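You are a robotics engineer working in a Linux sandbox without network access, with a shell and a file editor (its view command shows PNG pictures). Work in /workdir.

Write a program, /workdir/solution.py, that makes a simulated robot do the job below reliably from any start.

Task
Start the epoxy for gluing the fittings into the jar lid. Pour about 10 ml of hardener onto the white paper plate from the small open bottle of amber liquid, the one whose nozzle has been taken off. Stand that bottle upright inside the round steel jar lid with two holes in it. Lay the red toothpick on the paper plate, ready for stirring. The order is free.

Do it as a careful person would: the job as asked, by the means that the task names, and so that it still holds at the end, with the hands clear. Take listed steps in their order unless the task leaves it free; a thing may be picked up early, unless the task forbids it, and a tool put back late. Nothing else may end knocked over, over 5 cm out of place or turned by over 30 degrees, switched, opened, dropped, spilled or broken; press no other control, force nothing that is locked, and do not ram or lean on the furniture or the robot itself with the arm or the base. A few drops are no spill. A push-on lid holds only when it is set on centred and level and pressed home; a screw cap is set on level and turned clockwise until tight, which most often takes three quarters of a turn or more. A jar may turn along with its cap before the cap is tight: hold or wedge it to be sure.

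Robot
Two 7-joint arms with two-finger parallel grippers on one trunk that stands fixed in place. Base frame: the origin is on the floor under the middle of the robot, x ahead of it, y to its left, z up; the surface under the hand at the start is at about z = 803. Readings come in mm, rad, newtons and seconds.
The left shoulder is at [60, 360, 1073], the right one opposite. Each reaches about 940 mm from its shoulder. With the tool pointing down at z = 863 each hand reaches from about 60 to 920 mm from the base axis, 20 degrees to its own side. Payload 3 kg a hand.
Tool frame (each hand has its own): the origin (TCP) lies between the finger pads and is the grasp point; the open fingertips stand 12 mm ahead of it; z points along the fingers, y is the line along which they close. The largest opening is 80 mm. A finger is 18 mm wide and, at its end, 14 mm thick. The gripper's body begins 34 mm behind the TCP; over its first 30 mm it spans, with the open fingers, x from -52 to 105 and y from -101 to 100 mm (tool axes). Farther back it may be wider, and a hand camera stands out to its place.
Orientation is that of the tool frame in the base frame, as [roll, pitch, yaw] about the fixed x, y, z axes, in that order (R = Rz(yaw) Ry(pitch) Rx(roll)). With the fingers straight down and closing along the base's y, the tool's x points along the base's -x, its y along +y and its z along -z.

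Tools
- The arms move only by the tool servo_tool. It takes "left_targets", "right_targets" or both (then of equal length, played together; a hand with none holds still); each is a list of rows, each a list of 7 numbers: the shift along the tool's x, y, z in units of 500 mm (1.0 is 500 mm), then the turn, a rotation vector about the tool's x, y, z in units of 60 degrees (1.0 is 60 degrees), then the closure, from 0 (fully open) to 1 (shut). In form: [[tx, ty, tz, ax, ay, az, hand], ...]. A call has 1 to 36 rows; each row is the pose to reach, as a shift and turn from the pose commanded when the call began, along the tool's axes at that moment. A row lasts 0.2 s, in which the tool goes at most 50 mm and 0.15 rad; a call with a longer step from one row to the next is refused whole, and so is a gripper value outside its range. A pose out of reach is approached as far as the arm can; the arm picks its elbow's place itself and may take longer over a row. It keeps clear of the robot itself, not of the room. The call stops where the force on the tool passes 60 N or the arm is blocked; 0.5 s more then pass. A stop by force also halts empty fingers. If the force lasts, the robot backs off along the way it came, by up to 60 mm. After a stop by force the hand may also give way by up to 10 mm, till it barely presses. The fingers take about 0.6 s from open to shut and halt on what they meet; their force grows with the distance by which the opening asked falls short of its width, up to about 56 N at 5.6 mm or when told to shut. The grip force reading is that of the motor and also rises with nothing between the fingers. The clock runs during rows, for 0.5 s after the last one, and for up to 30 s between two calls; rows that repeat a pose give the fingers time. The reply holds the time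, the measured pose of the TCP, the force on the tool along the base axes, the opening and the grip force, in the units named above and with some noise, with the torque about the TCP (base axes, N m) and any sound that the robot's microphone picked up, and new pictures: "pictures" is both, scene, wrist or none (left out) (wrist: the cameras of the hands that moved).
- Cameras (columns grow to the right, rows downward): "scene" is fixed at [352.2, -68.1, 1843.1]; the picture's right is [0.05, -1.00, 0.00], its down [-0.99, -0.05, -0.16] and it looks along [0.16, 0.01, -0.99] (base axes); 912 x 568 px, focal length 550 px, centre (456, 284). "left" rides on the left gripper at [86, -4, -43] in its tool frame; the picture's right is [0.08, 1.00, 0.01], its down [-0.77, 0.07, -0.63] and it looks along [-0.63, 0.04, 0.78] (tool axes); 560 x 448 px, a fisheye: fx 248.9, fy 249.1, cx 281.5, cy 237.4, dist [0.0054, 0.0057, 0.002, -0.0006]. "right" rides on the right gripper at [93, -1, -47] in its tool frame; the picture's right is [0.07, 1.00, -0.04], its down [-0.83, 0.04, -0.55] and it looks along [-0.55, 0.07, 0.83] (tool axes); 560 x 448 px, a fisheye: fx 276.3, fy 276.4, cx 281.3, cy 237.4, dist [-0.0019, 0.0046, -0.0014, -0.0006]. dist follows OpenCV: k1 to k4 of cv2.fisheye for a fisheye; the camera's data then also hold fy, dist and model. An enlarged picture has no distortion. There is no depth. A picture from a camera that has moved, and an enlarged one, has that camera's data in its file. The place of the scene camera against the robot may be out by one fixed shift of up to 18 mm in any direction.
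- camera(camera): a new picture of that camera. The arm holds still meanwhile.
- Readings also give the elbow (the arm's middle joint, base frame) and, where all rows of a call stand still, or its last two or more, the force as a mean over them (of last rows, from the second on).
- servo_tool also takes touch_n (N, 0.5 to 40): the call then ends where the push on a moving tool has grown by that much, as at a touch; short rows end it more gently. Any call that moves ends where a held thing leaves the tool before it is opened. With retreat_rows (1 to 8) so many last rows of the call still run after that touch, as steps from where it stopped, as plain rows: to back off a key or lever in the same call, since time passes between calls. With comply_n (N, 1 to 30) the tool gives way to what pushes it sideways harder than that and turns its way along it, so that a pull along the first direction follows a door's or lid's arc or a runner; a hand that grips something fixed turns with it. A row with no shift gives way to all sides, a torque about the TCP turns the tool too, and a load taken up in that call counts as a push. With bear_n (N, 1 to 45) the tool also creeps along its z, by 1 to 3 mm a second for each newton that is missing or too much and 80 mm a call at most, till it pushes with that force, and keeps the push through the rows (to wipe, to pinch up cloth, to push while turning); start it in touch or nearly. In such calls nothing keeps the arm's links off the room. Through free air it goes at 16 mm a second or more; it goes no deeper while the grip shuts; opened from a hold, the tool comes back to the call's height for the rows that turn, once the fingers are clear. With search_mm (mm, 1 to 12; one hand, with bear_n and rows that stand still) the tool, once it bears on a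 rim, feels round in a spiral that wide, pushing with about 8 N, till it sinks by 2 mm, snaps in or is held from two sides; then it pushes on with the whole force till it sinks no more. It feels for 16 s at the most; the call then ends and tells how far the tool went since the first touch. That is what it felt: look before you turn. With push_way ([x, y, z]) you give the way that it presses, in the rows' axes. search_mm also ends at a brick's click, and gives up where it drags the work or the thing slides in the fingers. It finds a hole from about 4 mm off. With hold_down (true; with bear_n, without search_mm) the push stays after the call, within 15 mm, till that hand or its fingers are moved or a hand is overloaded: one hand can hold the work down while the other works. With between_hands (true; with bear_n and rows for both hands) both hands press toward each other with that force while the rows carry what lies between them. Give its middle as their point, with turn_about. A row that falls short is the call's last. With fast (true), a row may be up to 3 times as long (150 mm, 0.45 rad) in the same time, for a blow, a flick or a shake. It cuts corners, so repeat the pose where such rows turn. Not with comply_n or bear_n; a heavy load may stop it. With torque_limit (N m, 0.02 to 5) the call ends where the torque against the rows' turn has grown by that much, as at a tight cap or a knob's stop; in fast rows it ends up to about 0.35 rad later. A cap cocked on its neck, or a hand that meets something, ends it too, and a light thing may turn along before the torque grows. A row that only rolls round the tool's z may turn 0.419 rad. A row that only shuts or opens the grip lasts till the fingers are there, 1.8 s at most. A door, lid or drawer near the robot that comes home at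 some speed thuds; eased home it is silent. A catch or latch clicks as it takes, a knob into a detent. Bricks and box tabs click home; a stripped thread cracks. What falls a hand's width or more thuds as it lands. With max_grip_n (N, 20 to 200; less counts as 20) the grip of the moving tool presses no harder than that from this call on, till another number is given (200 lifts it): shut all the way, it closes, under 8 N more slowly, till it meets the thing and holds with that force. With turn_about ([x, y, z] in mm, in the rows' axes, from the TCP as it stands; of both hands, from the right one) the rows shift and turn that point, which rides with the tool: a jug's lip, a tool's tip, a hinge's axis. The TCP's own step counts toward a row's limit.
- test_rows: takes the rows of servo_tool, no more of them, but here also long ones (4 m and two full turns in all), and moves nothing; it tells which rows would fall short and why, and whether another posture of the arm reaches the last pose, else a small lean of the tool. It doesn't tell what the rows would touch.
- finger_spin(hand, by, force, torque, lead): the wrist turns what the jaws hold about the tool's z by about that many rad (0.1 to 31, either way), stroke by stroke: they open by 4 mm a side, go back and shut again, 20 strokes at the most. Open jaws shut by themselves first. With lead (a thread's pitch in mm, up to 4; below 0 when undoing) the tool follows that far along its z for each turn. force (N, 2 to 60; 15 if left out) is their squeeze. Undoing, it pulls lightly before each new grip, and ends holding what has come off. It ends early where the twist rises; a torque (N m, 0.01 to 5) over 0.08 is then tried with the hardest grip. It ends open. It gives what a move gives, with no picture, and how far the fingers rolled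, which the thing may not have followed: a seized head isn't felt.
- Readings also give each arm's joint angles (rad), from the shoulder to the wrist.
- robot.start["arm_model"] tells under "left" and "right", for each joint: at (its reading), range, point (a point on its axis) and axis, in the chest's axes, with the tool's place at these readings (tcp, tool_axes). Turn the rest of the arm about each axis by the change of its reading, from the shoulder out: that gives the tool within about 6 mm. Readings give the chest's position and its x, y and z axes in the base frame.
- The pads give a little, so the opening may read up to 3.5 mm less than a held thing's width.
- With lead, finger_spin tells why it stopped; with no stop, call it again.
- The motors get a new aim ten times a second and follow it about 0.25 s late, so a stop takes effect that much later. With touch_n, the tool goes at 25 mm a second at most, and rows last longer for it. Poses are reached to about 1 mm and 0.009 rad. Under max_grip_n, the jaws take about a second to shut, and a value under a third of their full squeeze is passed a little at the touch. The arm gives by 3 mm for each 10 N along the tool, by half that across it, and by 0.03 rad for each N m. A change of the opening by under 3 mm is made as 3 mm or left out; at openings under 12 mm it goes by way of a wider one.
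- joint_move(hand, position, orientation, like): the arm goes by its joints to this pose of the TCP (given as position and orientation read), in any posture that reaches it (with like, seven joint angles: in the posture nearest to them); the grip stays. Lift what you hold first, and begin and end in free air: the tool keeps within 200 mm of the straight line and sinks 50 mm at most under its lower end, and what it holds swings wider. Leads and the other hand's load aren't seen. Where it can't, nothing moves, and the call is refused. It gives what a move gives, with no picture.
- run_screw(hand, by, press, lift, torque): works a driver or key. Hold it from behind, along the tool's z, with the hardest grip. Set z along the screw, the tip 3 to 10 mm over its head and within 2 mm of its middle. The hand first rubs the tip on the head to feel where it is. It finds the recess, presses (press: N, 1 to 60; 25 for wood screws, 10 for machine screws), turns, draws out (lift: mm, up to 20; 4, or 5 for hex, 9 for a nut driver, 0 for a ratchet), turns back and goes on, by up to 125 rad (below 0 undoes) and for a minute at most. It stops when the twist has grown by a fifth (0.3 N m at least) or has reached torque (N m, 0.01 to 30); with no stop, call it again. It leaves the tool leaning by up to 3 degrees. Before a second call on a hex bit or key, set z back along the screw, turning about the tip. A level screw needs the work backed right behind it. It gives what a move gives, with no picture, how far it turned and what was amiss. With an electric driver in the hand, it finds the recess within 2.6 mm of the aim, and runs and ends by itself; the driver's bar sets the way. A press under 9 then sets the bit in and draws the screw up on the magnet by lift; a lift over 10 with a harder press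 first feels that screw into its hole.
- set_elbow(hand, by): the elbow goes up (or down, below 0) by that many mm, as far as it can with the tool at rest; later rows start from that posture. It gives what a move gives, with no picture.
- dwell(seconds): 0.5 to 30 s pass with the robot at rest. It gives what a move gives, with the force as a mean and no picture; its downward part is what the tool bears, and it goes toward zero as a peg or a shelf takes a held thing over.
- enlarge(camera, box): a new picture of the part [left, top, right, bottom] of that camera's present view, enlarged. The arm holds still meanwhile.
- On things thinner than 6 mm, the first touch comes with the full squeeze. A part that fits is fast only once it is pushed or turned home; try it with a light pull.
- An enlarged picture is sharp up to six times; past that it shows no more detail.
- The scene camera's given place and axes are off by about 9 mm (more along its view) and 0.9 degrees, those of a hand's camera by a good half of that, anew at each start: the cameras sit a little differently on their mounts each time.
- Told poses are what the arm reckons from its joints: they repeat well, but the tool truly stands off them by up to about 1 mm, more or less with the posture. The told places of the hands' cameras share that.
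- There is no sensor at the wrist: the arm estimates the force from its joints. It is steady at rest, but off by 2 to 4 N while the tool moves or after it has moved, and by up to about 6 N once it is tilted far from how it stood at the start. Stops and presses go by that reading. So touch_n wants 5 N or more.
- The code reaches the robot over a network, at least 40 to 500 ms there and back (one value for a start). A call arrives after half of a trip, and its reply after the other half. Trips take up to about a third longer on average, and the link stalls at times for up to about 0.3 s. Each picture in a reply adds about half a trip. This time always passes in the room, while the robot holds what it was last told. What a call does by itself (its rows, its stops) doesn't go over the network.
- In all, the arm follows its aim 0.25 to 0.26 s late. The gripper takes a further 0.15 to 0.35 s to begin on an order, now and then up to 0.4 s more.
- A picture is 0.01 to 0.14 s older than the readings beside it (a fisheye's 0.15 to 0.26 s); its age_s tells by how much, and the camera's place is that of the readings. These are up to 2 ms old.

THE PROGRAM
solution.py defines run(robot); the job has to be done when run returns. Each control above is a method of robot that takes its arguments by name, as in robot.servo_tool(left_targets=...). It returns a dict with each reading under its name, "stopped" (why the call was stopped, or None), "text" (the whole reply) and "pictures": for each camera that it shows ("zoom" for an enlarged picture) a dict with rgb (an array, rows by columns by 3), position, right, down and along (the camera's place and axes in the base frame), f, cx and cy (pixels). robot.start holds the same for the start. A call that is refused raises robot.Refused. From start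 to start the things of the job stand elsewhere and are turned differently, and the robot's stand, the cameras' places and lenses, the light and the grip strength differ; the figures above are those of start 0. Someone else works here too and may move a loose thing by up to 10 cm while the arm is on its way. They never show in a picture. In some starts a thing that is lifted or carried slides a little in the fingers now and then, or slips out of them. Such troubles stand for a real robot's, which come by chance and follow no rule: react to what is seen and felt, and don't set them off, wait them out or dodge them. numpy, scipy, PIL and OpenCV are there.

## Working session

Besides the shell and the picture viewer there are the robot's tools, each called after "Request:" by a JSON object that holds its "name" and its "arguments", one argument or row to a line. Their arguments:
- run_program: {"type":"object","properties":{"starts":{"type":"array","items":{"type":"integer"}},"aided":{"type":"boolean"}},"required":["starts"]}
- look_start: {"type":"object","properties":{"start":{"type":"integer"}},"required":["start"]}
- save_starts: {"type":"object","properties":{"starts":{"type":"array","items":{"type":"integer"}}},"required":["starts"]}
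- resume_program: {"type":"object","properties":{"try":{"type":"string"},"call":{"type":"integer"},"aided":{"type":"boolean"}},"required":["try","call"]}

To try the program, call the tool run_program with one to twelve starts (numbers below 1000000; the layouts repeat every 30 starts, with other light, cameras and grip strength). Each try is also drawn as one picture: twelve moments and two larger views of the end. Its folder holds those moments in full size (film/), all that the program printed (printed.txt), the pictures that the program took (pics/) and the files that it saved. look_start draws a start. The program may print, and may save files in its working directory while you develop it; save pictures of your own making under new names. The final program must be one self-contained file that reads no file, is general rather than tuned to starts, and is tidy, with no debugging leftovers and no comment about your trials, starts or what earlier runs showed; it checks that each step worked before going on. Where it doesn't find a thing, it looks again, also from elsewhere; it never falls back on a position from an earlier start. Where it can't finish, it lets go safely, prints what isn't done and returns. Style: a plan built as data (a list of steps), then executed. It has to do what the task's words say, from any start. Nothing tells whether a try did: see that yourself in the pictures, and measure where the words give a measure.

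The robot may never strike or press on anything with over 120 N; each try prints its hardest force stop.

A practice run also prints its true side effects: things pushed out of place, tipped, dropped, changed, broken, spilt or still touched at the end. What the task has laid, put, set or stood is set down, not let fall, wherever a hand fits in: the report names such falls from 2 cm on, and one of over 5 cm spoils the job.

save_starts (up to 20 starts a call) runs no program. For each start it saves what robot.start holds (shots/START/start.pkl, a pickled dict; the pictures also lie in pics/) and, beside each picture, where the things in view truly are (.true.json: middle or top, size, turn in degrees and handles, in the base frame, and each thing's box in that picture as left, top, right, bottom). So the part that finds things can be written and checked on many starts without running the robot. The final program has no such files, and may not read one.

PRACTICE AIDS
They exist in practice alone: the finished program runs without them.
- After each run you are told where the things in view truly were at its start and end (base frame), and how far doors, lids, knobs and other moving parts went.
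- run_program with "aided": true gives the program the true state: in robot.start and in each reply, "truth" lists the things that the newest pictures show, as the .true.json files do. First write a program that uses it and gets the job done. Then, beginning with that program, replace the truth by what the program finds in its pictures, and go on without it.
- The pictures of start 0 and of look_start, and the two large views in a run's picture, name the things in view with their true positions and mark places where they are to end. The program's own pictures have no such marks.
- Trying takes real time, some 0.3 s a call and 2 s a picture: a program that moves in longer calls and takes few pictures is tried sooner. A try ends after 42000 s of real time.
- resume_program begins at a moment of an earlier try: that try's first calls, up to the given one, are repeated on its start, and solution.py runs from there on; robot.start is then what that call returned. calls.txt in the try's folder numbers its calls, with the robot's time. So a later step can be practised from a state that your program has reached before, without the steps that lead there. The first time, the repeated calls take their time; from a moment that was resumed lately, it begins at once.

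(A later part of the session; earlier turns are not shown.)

```bash
cd /workdir; cat runs/004_start4/printed.txt | cut -c1-900 | head -40; cat dev/e4.py; cat dev/sideview.py
```

```text
{'name': 'epoxy hardener bottle', 'centre': [533.0, 94.0, 854.0], 'size': [45.0, 45.0, 116.0], 'yaw': -161.0, 'tilt': 0, 'foot_top_z': [796.0, 912.0]}
0 0 {'stopped': None, 'text': 'left hand would fall short: row 1 (row 1: joint 5 at its end (1 is at the shoulder); short by 12.0 mm and 0.175 rad; another posture of the arm reaches the last pose)', 'left hand would fall short': 'row 1 (row 1: joint 5 at its end (1 is at the shoulder); short by 12.0 mm and 0.175 rad; another posture of the arm reaches the last pose)', 'truth': [{'name': 'epoxy hardener bottle', 'centre': [533.0, 94.0, 854.0], 'size': [45.0, 45.0, 116.0], 'yaw': -161.0, 'tilt': 0, 'foot_top_z': [796.0, 912.0]}, {'name': 'paper plate', 'centre': [747.0, 64.0, 806.0], 'size': [252.0, 252.0, 20.0], 'yaw': -103.0, 'tilt': 0, 'foot_top_z': [796.0, 816.0]}, {'name': 'steel jar lid', 'centre': [534.0, -290.0, 811.0], 'size': [165.0, 165.0, 30.0], 'yaw': 177.0, 'tilt': 0, 'foot_top_z': [796.0, 826.0]}, {'name': 'red toothpick', 'centre': [711.0, 242.0, 797.0], 'size': [66.0, 2.0
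0 -30 {'stopped': None, 'text': 'every row is in reach', 'every row is in reach': '', 'truth': [{'name': 'epoxy hardener bottle', 'centre': [533.0, 94.0, 854.0], 'size': [45.0, 45.0, 116.0], 'yaw': -161.0, 'tilt': 0, 'foot_top_z': [796.0, 912.0]}, {'name': 'paper plate', 'centre': [747.0, 64.0, 806.0], 'size': [252.0, 252.0, 20.0], 'yaw': -103.0, 'tilt': 0, 'foot_top_z': [796.0, 816.0]}, {'name': 'steel jar lid', 'centre': [534.0, -290.0, 811.0], 'size': [165.0, 165.0, 30.0], 'yaw': 177.0, 'tilt': 0, 'foot_top_z': [796.0, 826.0]}, {'name': 'red toothpick', 'centre': [711.0, 242.0, 797.0], 'size': [66.0, 2.0, 2.0], 'yaw': 129.0, 'tilt': 0, 'foot_top_z': [796.0, 798.0]}, {'name': 'hardener tip cap', 'centre': [527.0, 327.0, 808.0], 'size': [14.0, 14.0, 23.0], 'yaw': -85.0, 'tilt': 0, 'foot_top_z': [796.0, 819.0]}, {'name': 'hardener nozzle', 'centre': [525.0, 348.0, 817.0], 'size': [28.0, 
0 -60 {'stopped': None, 'text': 'every row is in reach', 'every row is in reach': '', 'truth': [{'name': 'epoxy hardener bottle', 'centre': [533.0, 94.0, 854.0], 'size': [45.0, 45.0, 116.0], 'yaw': -161.0, 'tilt': 0, 'foot_top_z': [796.0, 912.0]}, {'name': 'paper plate', 'centre': [747.0, 64.0, 806.0], 'size': [252.0, 252.0, 20.0], 'yaw': -103.0, 'tilt': 0, 'foot_top_z': [796.0, 816.0]}, {'name': 'steel jar lid', 'centre': [534.0, -290.0, 811.0], 'size': [165.0, 165.0, 30.0], 'yaw': 177.0, 'tilt': 0, 'foot_top_z': [796.0, 826.0]}, {'name': 'red toothpick', 'centre': [711.0, 242.0, 797.0], 'size': [66.0, 2.0, 2.0], 'yaw': 129.0, 'tilt': 0, 'foot_top_z': [796.0, 798.0]}, {'name': 'hardener tip cap', 'centre': [527.0, 327.0, 808.0], 'size': [14.0, 14.0, 23.0], 'yaw': -85.0, 'tilt': 0, 'foot_top_z': [796.0, 819.0]}, {'name': 'hardener nozzle', 'centre': [525.0, 348.0, 817.0], 'size': [28.0,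 
0 30 {'stopped': None, 'text': 'every row is in reach', 'every row is in reach': '', 'truth': [{'name': 'epoxy hardener bottle', 'centre': [533.0, 94.0, 854.0], 'size': [45.0, 45.0, 116.0], 'yaw': -161.0, 'tilt': 0, 'foot_top_z': [796.0, 912.0]}, {'name': 'paper plate', 'centre': [747.0, 64.0, 806.0], 'size': [252.0, 252.0, 20.0], 'yaw': -103.0, 'tilt': 0, 'foot_top_z': [796.0, 816.0]}, {'name': 'steel jar lid', 'centre': [534.0, -290.0, 811.0], 'size': [165.0, 165.0, 30.0], 'yaw': 177.0, 'tilt': 0, 'foot_top_z': [796.0, 826.0]}, {'name': 'red toothpick', 'centre': [711.0, 242.0, 797.0], 'size': [66.0, 2.0, 2.0], 'yaw': 129.0, 'tilt': 0, 'foot_top_z': [796.0, 798.0]}, {'name': 'hardener tip cap', 'centre': [527.0, 327.0, 808.0], 'size': [14.0, 14.0, 23.0], 'yaw': -85.0, 'tilt': 0, 'foot_top_z': [796.0, 819.0]}, {'name': 'hardener nozzle', 'centre': [525.0, 348.0, 817.0], 'size': [28.0, 2
15 0 {'stopped': None, 'text': 'left hand would fall short: row 2, 3 (row 2: joint 5 at its end (1 is at the shoulder); short by 147.0 mm and 0.0 rad; no clear posture reaches the last pose from here; it does with the tool turned by [0.052, -0.035, 0.244] rad about the base axes)', 'left hand would fall short': 'row 2, 3 (row 2: joint 5 at its end (1 is at the shoulder); short by 147.0 mm and 0.0 rad; no clear posture reaches the last pose from here; it does with the tool turned by [0.052, -0.035, 0.244] rad about the base axes)', 'truth': [{'name': 'epoxy hardener bottle', 'centre': [533.0, 94.0, 854.0], 'size': [45.0, 45.0, 116.0], 'yaw': -161.0, 'tilt': 0, 'foot_top_z': [796.0, 912.0]}, {'name': 'paper plate', 'centre': [747.0, 64.0, 806.0], 'size': [252.0, 252.0, 20.0], 'yaw': -103.0, 'tilt': 0, 'foot_top_z': [796.0, 816.0]}, {'name': 'steel jar lid', 'centre': [534.0, -290.0, 811.0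]
15 -30 {'stopped': None, 'text': 'every row is in reach', 'every row is in reach': '', 'truth': [{'name': 'epoxy hardener bottle', 'centre': [533.0, 94.0, 854.0], 'size': [45.0, 45.0, 116.0], 'yaw': -161.0, 'tilt': 0, 'foot_top_z': [796.0, 912.0]}, {'name': 'paper plate', 'centre': [747.0, 64.0, 806.0], 'size': [252.0, 252.0, 20.0], 'yaw': -103.0, 'tilt': 0, 'foot_top_z': [796.0, 816.0]}, {'name': 'steel jar lid', 'centre': [534.0, -290.0, 811.0], 'size': [165.0, 165.0, 30.0], 'yaw': 177.0, 'tilt': 0, 'foot_top_z': [796.0, 826.0]}, {'name': 'red toothpick', 'centre': [711.0, 242.0, 797.0], 'size': [66.0, 2.0, 2.0], 'yaw': 129.0, 'tilt': 0, 'foot_top_z': [796.0, 798.0]}, {'name': 'hardener tip cap', 'centre': [527.0, 327.0, 808.0], 'size': [14.0, 14.0, 23.0], 'yaw': -85.0, 'tilt': 0, 'foot_top_z': [796.0, 819.0]}, {'name': 'hardener nozzle', 'centre': [525.0, 348.0, 817.0], 'size': [28.0,
15 -60 {'stopped': None, 'text': 'every row is in reach', 'every row is in reach': '', 'truth': [{'name': 'epoxy hardener bottle', 'centre': [533.0, 94.0, 854.0], 'size': [45.0, 45.0, 116.0], 'yaw': -161.0, 'tilt': 0, 'foot_top_z': [796.0, 912.0]}, {'name': 'paper plate', 'centre': [747.0, 64.0, 806.0], 'size': [252.0, 252.0, 20.0], 'yaw': -103.0, 'tilt': 0, 'foot_top_z': [796.0, 816.0]}, {'name': 'steel jar lid', 'centre': [534.0, -290.0, 811.0], 'size': [165.0, 165.0, 30.0], 'yaw': 177.0, 'tilt': 0, 'foot_top_z': [796.0, 826.0]}, {'name': 'red toothpick', 'centre': [711.0, 242.0, 797.0], 'size': [66.0, 2.0, 2.0], 'yaw': 129.0, 'tilt': 0, 'foot_top_z': [796.0, 798.0]}, {'name': 'hardener tip cap', 'centre': [527.0, 327.0, 808.0], 'size': [14.0, 14.0, 23.0], 'yaw': -85.0, 'tilt': 0, 'foot_top_z': [796.0, 819.0]}, {'name': 'hardener nozzle', 'centre': [525.0, 348.0, 817.0], 'size': [28.0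,
15 30 {'stopped': None, 'text': 'every row is in reach', 'every row is in reach': '', 'truth': [{'name': 'epoxy hardener bottle', 'centre': [533.0, 94.0, 854.0], 'size': [45.0, 45.0, 116.0], 'yaw': -161.0, 'tilt': 0, 'foot_top_z': [796.0, 912.0]}, {'name': 'paper plate', 'centre': [747.0, 64.0, 806.0], 'size': [252.0, 252.0, 20.0], 'yaw': -103.0, 'tilt': 0, 'foot_top_z': [796.0, 816.0]}, {'name': 'steel jar lid', 'centre': [534.0, -290.0, 811.0], 'size': [165.0, 165.0, 30.0], 'yaw': 177.0, 'tilt': 0, 'foot_top_z': [796.0, 826.0]}, {'name': 'red toothpick', 'centre': [711.0, 242.0, 797.0], 'size': [66.0, 2.0, 2.0], 'yaw': 129.0, 'tilt': 0, 'foot_top_z': [796.0, 798.0]}, {'name': 'hardener tip cap', 'centre': [527.0, 327.0, 808.0], 'size': [14.0, 14.0, 23.0], 'yaw': -85.0, 'tilt': 0, 'foot_top_z': [796.0, 819.0]}, {'name': 'hardener nozzle', 'centre': [525.0, 348.0, 817.0], 'size': [28.0, 
30 0 {'stopped': None, 'text': 'left hand would fall short: row 3 (row 3: joint 5 at its end (1 is at the shoulder); short by 65.0 mm and 0.0 rad; no clear posture reaches the last pose from here; it does with the tool turned by [0.122, -0.07, 0.227] rad about the base axes)', 'left hand would fall short': 'row 3 (row 3: joint 5 at its end (1 is at the shoulder); short by 65.0 mm and 0.0 rad; no clear posture reaches the last pose from here; it does with the tool turned by [0.122, -0.07, 0.227] rad about the base axes)', 'truth': [{'name': 'epoxy hardener bottle', 'centre': [533.0, 94.0, 854.0], 'size': [45.0, 45.0, 116.0], 'yaw': -161.0, 'tilt': 0, 'foot_top_z': [796.0, 912.0]}, {'name': 'paper plate', 'centre': [747.0, 64.0, 806.0], 'size': [252.0, 252.0, 20.0], 'yaw': -103.0, 'tilt': 0, 'foot_top_z': [796.0, 816.0]}, {'name': 'steel jar lid', 'centre': [534.0, -290.0, 811.0], 'size':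 
30 -30 {'stopped': None, 'text': 'every row is in reach', 'every row is in reach': '', 'truth': [{'name': 'epoxy hardener bottle', 'centre': [533.0, 94.0, 854.0], 'size': [45.0, 45.0, 116.0], 'yaw': -161.0, 'tilt': 0, 'foot_top_z': [796.0, 912.0]}, {'name': 'paper plate', 'centre': [747.0, 64.0, 806.0], 'size': [252.0, 252.0, 20.0], 'yaw': -103.0, 'tilt': 0, 'foot_top_z': [796.0, 816.0]}, {'name': 'steel jar lid', 'centre': [534.0, -290.0, 811.0], 'size': [165.0, 165.0, 30.0], 'yaw': 177.0, 'tilt': 0, 'foot_top_z': [796.0, 826.0]}, {'name': 'red toothpick', 'centre': [711.0, 242.0, 797.0], 'size': [66.0, 2.0, 2.0], 'yaw': 129.0, 'tilt': 0, 'foot_top_z': [796.0, 798.0]}, {'name': 'hardener tip cap', 'centre': [527.0, 327.0, 808.0], 'size': [14.0, 14.0, 23.0], 'yaw': -85.0, 'tilt': 0, 'foot_top_z': [796.0, 819.0]}, {'name': 'hardener nozzle', 'centre': [525.0, 348.0, 817.0], 'size': [28.0,
30 -60 {'stopped': None, 'text': 'every row is in reach', 'every row is in reach': '', 'truth': [{'name': 'epoxy hardener bottle', 'centre': [533.0, 94.0, 854.0], 'size': [45.0, 45.0, 116.0], 'yaw': -161.0, 'tilt': 0, 'foot_top_z': [796.0, 912.0]}, {'name': 'paper plate', 'centre': [747.0, 64.0, 806.0], 'size': [252.0, 252.0, 20.0], 'yaw': -103.0, 'tilt': 0, 'foot_top_z': [796.0, 816.0]}, {'name': 'steel jar lid', 'centre': [534.0, -290.0, 811.0], 'size': [165.0, 165.0, 30.0], 'yaw': 177.0, 'tilt': 0, 'foot_top_z': [796.0, 826.0]}, {'name': 'red toothpick', 'centre': [711.0, 242.0, 797.0], 'size': [66.0, 2.0, 2.0], 'yaw': 129.0, 'tilt': 0, 'foot_top_z': [796.0, 798.0]}, {'name': 'hardener tip cap', 'centre': [527.0, 327.0, 808.0], 'size': [14.0, 14.0, 23.0], 'yaw': -85.0, 'tilt': 0, 'foot_top_z': [796.0, 819.0]}, {'name': 'hardener nozzle', 'centre': [525.0, 348.0, 817.0], 'size': [28.0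,
30 30 {'stopped': None, 'text': 'every row is in reach', 'every row is in reach': '', 'truth': [{'name': 'epoxy hardener bottle', 'centre': [533.0, 94.0, 854.0], 'size': [45.0, 45.0, 116.0], 'yaw': -161.0, 'tilt': 0, 'foot_top_z': [796.0, 912.0]}, {'name': 'paper plate', 'centre': [747.0, 64.0, 806.0], 'size': [252.0, 252.0, 20.0], 'yaw': -103.0, 'tilt': 0, 'foot_top_z': [796.0, 816.0]}, {'name': 'steel jar lid', 'centre': [534.0, -290.0, 811.0], 'size': [165.0, 165.0, 30.0], 'yaw': 177.0, 'tilt': 0, 'foot_top_z': [796.0, 826.0]}, {'name': 'red toothpick', 'centre': [711.0, 242.0, 797.0], 'size': [66.0, 2.0, 2.0], 'yaw': 129.0, 'tilt': 0, 'foot_top_z': [796.0, 798.0]}, {'name': 'hardener tip cap', 'centre': [527.0, 327.0, 808.0], 'size': [14.0, 14.0, 23.0], 'yaw': -85.0, 'tilt': 0, 'foot_top_z': [796.0, 819.0]}, {'name': 'hardener nozzle', 'centre': [525.0, 348.0, 817.0], 'size': [28.0, 
45 0 {'stopped': None, 'text': 'every row is in reach', 'every row is in reach': '', 'truth': [{'name': 'epoxy hardener bottle', 'centre': [533.0, 94.0, 854.0], 'size': [45.0, 45.0, 116.0], 'yaw': -161.0, 'tilt': 0, 'foot_top_z': [796.0, 912.0]}, {'name': 'paper plate', 'centre': [747.0, 64.0, 806.0], 'size': [252.0, 252.0, 20.0], 'yaw': -103.0, 'tilt': 0, 'foot_top_z': [796.0, 816.0]}, {'name': 'steel jar lid', 'centre': [534.0, -290.0, 811.0], 'size': [165.0, 165.0, 30.0], 'yaw': 177.0, 'tilt': 0, 'foot_top_z': [796.0, 826.0]}, {'name': 'red toothpick', 'centre': [711.0, 242.0, 797.0], 'size': [66.0, 2.0, 2.0], 'yaw': 129.0, 'tilt': 0, 'foot_top_z': [796.0, 798.0]}, {'name': 'hardener tip cap', 'centre': [527.0, 327.0, 808.0], 'size': [14.0, 14.0, 23.0], 'yaw': -85.0, 'tilt': 0, 'foot_top_z': [796.0, 819.0]}, {'name': 'hardener nozzle', 'centre': [525.0, 348.0, 817.0], 'size': [28.0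, 2
45 -30 {'stopped': None, 'text': 'every row is in reach', 'every row is in reach': '', 'truth': [{'name': 'epoxy hardener bottle', 'centre': [533.0, 94.0, 854.0], 'size': [45.0, 45.0, 116.0], 'yaw': -161.0, 'tilt': 0, 'foot_top_z': [796.0, 912.0]}, {'name': 'paper plate', 'centre': [747.0, 64.0, 806.0], 'size': [252.0, 252.0, 20.0], 'yaw': -103.0, 'tilt': 0, 'foot_top_z': [796.0, 816.0]}, {'name': 'steel jar lid', 'centre': [534.0, -290.0, 811.0], 'size': [165.0, 165.0, 30.0], 'yaw': 177.0, 'tilt': 0, 'foot_top_z': [796.0, 826.0]}, {'name': 'red toothpick', 'centre': [711.0, 242.0, 797.0], 'size': [66.0, 2.0, 2.0], 'yaw': 129.0, 'tilt': 0, 'foot_top_z': [796.0, 798.0]}, {'name': 'hardener tip cap', 'centre': [527.0, 327.0, 808.0], 'size': [14.0, 14.0, 23.0], 'yaw': -85.0, 'tilt': 0, 'foot_top_z': [796.0, 819.0]}, {'name': 'hardener nozzle', 'centre': [525.0, 348.0, 817.0], 'size': [28.0,
45 -60 {'stopped': None, 'text': 'every row is in reach', 'every row is in reach': '', 'truth': [{'name': 'epoxy hardener bottle', 'centre': [533.0, 94.0, 854.0], 'size': [45.0, 45.0, 116.0], 'yaw': -161.0, 'tilt': 0, 'foot_top_z': [796.0, 912.0]}, {'name': 'paper plate', 'centre': [747.0, 64.0, 806.0], 'size': [252.0, 252.0, 20.0], 'yaw': -103.0, 'tilt': 0, 'foot_top_z': [796.0, 816.0]}, {'name': 'steel jar lid', 'centre': [534.0, -290.0, 811.0], 'size': [165.0, 165.0, 30.0], 'yaw': 177.0, 'tilt': 0, 'foot_top_z': [796.0, 826.0]}, {'name': 'red toothpick', 'centre': [711.0, 242.0, 797.0], 'size': [66.0, 2.0, 2.0], 'yaw': 129.0, 'tilt': 0, 'foot_top_z': [796.0, 798.0]}, {'name': 'hardener tip cap', 'centre': [527.0, 327.0, 808.0], 'size': [14.0, 14.0, 23.0], 'yaw': -85.0, 'tilt': 0, 'foot_top_z': [796.0, 819.0]}, {'name': 'hardener nozzle', 'centre': [525.0, 348.0, 817.0], 'size': [28.0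,
45 30 {'stopped': None, 'text': 'every row is in reach', 'every row is in reach': '', 'truth': [{'name': 'epoxy hardener bottle', 'centre': [533.0, 94.0, 854.0], 'size': [45.0, 45.0, 116.0], 'yaw': -161.0, 'tilt': 0, 'foot_top_z': [796.0, 912.0]}, {'name': 'paper plate', 'centre': [747.0, 64.0, 806.0], 'size': [252.0, 252.0, 20.0], 'yaw': -103.0, 'tilt': 0, 'foot_top_z': [796.0, 816.0]}, {'name': 'steel jar lid', 'centre': [534.0, -290.0, 811.0], 'size': [165.0, 165.0, 30.0], 'yaw': 177.0, 'tilt': 0, 'foot_top_z': [796.0, 826.0]}, {'name': 'red toothpick', 'centre': [711.0, 242.0, 797.0], 'size': [66.0, 2.0, 2.0], 'yaw': 129.0, 'tilt': 0, 'foot_top_z': [796.0, 798.0]}, {'name': 'hardener tip cap', 'centre': [527.0, 327.0, 808.0], 'size': [14.0, 14.0, 23.0], 'yaw': -85.0, 'tilt': 0, 'foot_top_z': [796.0, 819.0]}, {'name': 'hardener nozzle', 'centre': [525.0, 348.0, 817.0], 'size': [28.0, 
{'stopped': None, 'text': 'clock: 4.8\nleft_position: [468.9, 130.6, 1035.9]\nleft_orientation: [3.14, -0.96, -0.509]\nleft_ft_force: [-2.4, 0.4, 0.4]\nleft_ft_torque: [0.14, -0.09, 0.2]\nleft_gripper_width: 80.1\nleft_grasp_force: 0.0\nleft_joint angles: [-0.459, -0.642, 1.141, 2.656, 2.26, 0.339, 1.379]\nleft_elbow: [-52.1, 220.7, 1346.9]\nright_position: [608.1, -204.9, 1121.8]\nright_orientation: [3.142, 0.0, -3.14]\nright_ft_force: [0.3, 0.6, -0.9]\nright_ft_torque: [-0.05, 0.0, 0.02]\nright_gripper_width: 80.1\nright_grasp_force: 0.1\nright_joint angles: [0.195, 0.033, 0.08, 1.895, -0.003, 1.213, 0.276]\nright_elbow: [149.9, -334.9, 1386.0]\nchest position: [-0.1, -0.1, 1072.9]\nchest axes: [[1.0, 0.0, 0.0], [0.0, 1.0, 0.0], [0.0, 0.0, 1.0]]', 'clock': 4.8, 'left_position': [468.9, 130.6, 1035.9], 'left_orientation': [3.14, -0.96, -0.509], 'left_ft_force': [-2.4, 0.4, 0.4], 'left_f
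clock: 6.0
left_position: [468.6, 129.9, 934.7]
left_orientation: [-3.14, -0.963, -0.512]
left_ft_force: [-1.4, 0.5, 0.7]
left_ft_torque: [0.18, -0.1, 0.13]
left_gripper_width: 80.1
left_grasp_force: 0.0
left_joint angles: [-0.829, -0.709, 1.56, 2.669, 2.663, 0.541, 1.121]
left_elbow: [-18.3, 153.2, 1312.8]
right_position: [608.0, -204.9, 1121.9]
right_orientation: [3.142, 0.0, -3.14]
right_ft_force: [-1.0, -0.4, 0.0]
right_ft_torque: [0.07, -0.1, 0.06]
right_gripper_width: 80.1
right_grasp_force: 0.1
right_joint angles: [0.195, 0.033, 0.082, 1.895, -0.003, 1.213, 0.276]
right_elbow: [149.9, -334.9, 1386.0]
left joints allow a turn about the tool's z of: [1.92, -1.396]
chest position: [-0.2, -0.1, 1072.9]
chest axes: [[1.0, 0.0, 0.0001], [0.0, 1.0, 0.0001], [-0.0001, -0.0001, 1.0]]
1.79 times; it has an f, cx and cy of its own {'position': array([ 476.7,  117.8, 1031.8]), 'right': array([-0.5033, -0.8634, -0.035 ]), 'down': array([-0.7802,  0.4715, -0.411 ]), 'along': array([ 0.3714, -0.1795, -0.9109]), 'f': 436.0, 'cx': 284.8, 'cy': 684.4, 'age_s': 0.227} (560, 560, 3)
clock: 7.4
import time
def run(robot):
    g=Rig(robot); t0=time.time()
    T={t['name']:t for t in robot.start['truth']}
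    b=np.array(T['epoxy hardener bottle']['centre']); z0=b[2]-58
    pl=np.array([560,-10,z0])
    hd=np.arctan2(b[1]-360,b[0]-60)-np.radians(80)
    Rr=tool_axes(np.radians(95),np.radians(40))@np.diag([-1,-1,1])
    jm(g,'right',b+[12,-100,200],Rr)
    g.move('right',b+[12,-100,50],Rr,0)
    zoom(g,'right',b,65,'side0')
    g.move('right',b+[12,-100,150],Rr,0)
    g.move('right',b+[12,-280,200],Rr,0)
    PI=25
    R=tool_axes(hd,np.radians(PI))
    g.move('left',b-R[:,2]*90+[0,0,130],R,0)
    G=b+[0,0,12]
    r=g.move('left',G-R[:,2]*70,R,0)
    r=g.move('left',G,R,0,step=10)
    zoom(g,'left',b+[0,0,58],19,'level_open')
    r=g.call('servo_tool',left_targets=[[0,0,0,0,0,0,1]]*1,max_grip_n=20)
    print('t',time.time()-t0)
    r=g.move('left',G+[0,0,40],R,1,step=15)
    lip=R.T@(np.array([0,0,46.])+np.array([np.cos(hd),np.sin(hd),0])*11)
    def go(tilt,**k):
        Rt=tool_axes(hd,np.radians(PI+tilt))
        L=pl+[0,0,34+max(0,116*np.cos(np.radians(tilt)))]
        return g.move('left',L-Rt@lip,Rt,1,step=25,**k)
    for t in (30,60,84): go(t,turn=.1)
    print('t',time.time()-t0)
    for t in np.arange(85,95.1,1):
        r=go(t,pictures='wrist'); g.save(f'p{t:.0f}',r); print(t,r['clock'],time.time()-t0)
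    for i in range(2):
        r=g.call('dwell',seconds=1); r=g.call('camera',camera='left'); g.save('pw',r)
    r=go(70,turn=.14,pictures='wrist'); g.save('pb',r)
    r=g.call('dwell',seconds=2); r=g.call('camera',camera='left'); g.save('pc',r)
    go(40); zoom(g,'left',pl,55,'pud')
    g.move('left',G+[0,0,30],R,1,step=25)
    g.move('left',G+[0,0,-3],R,1,step=10,touch_n=6)
    g.call('servo_tool',left_targets=[[0,0,0,0,0,0,0]])
    g.call('dwell',seconds=10)
    zoom(g,'left',b+[0,0,58],19,'level_end')
    g.move('left',G-R[:,2]*70,R,0)
    g.move('left',G+[0,250,200],R,0)
    print('t',time.time()-t0)
    g.move('right',b+[12,-100,150],Rr,0)
    g.move('right',b+[12,-100,50],Rr,0)
    zoom(g,'right',b,65,'side1')
    g.move('right',b+[25,-130,20],Rr,0)
    zoom(g,'right',pl,45,'pudside')
    g.move('right',b+[25,-400,250],Rr,0)
    zoom(g,'scene',pl,80,'pudtop')
import sys,pickle; sys.path.insert(0,'dev')
from base import *
def side(pic,foot,half=35,zr=(-8,124),s=7):
    d=foot-pic['position']; d[2]=0; d=unit(d); u=np.cross(d,[0,0,1.])
    a,z=np.meshgrid(np.arange(-half,half,1/s),np.arange(zr[1],zr[0],-1/s))
    uv=project(pic,foot+a[...,None]*u+z[...,None]*np.array([0,0,1.])).astype(np.float32)
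    im=cv2.remap(pic['rgb'],uv[...,0],uv[...,1],cv2.INTER_CUBIC)[:,:,::-1].copy()
    for zz in range(0,zr[1],5 if s>10 else 10):
        y=int((zr[1]-zz)*s); cv2.line(im,(0,y),(25,y),(0,0,255),1); cv2.putText(im,str(zz),(27,y+4),0,.4,(0,0,255),1)
    for aa in range(-half//10*10,half,10):
        x=int((aa+half)*s); cv2.line(im,(x,0),(x,20),(0,0,255),1)
    return im
if __name__=='__main__':
    p=pickle.load(open('runs/005_start4/d001_side.pkl','rb'))['pics']['zoom']
    print(p['position'])
    cv2.imwrite('view/a.jpg',side(p,np.array([533,94,796.])))
```

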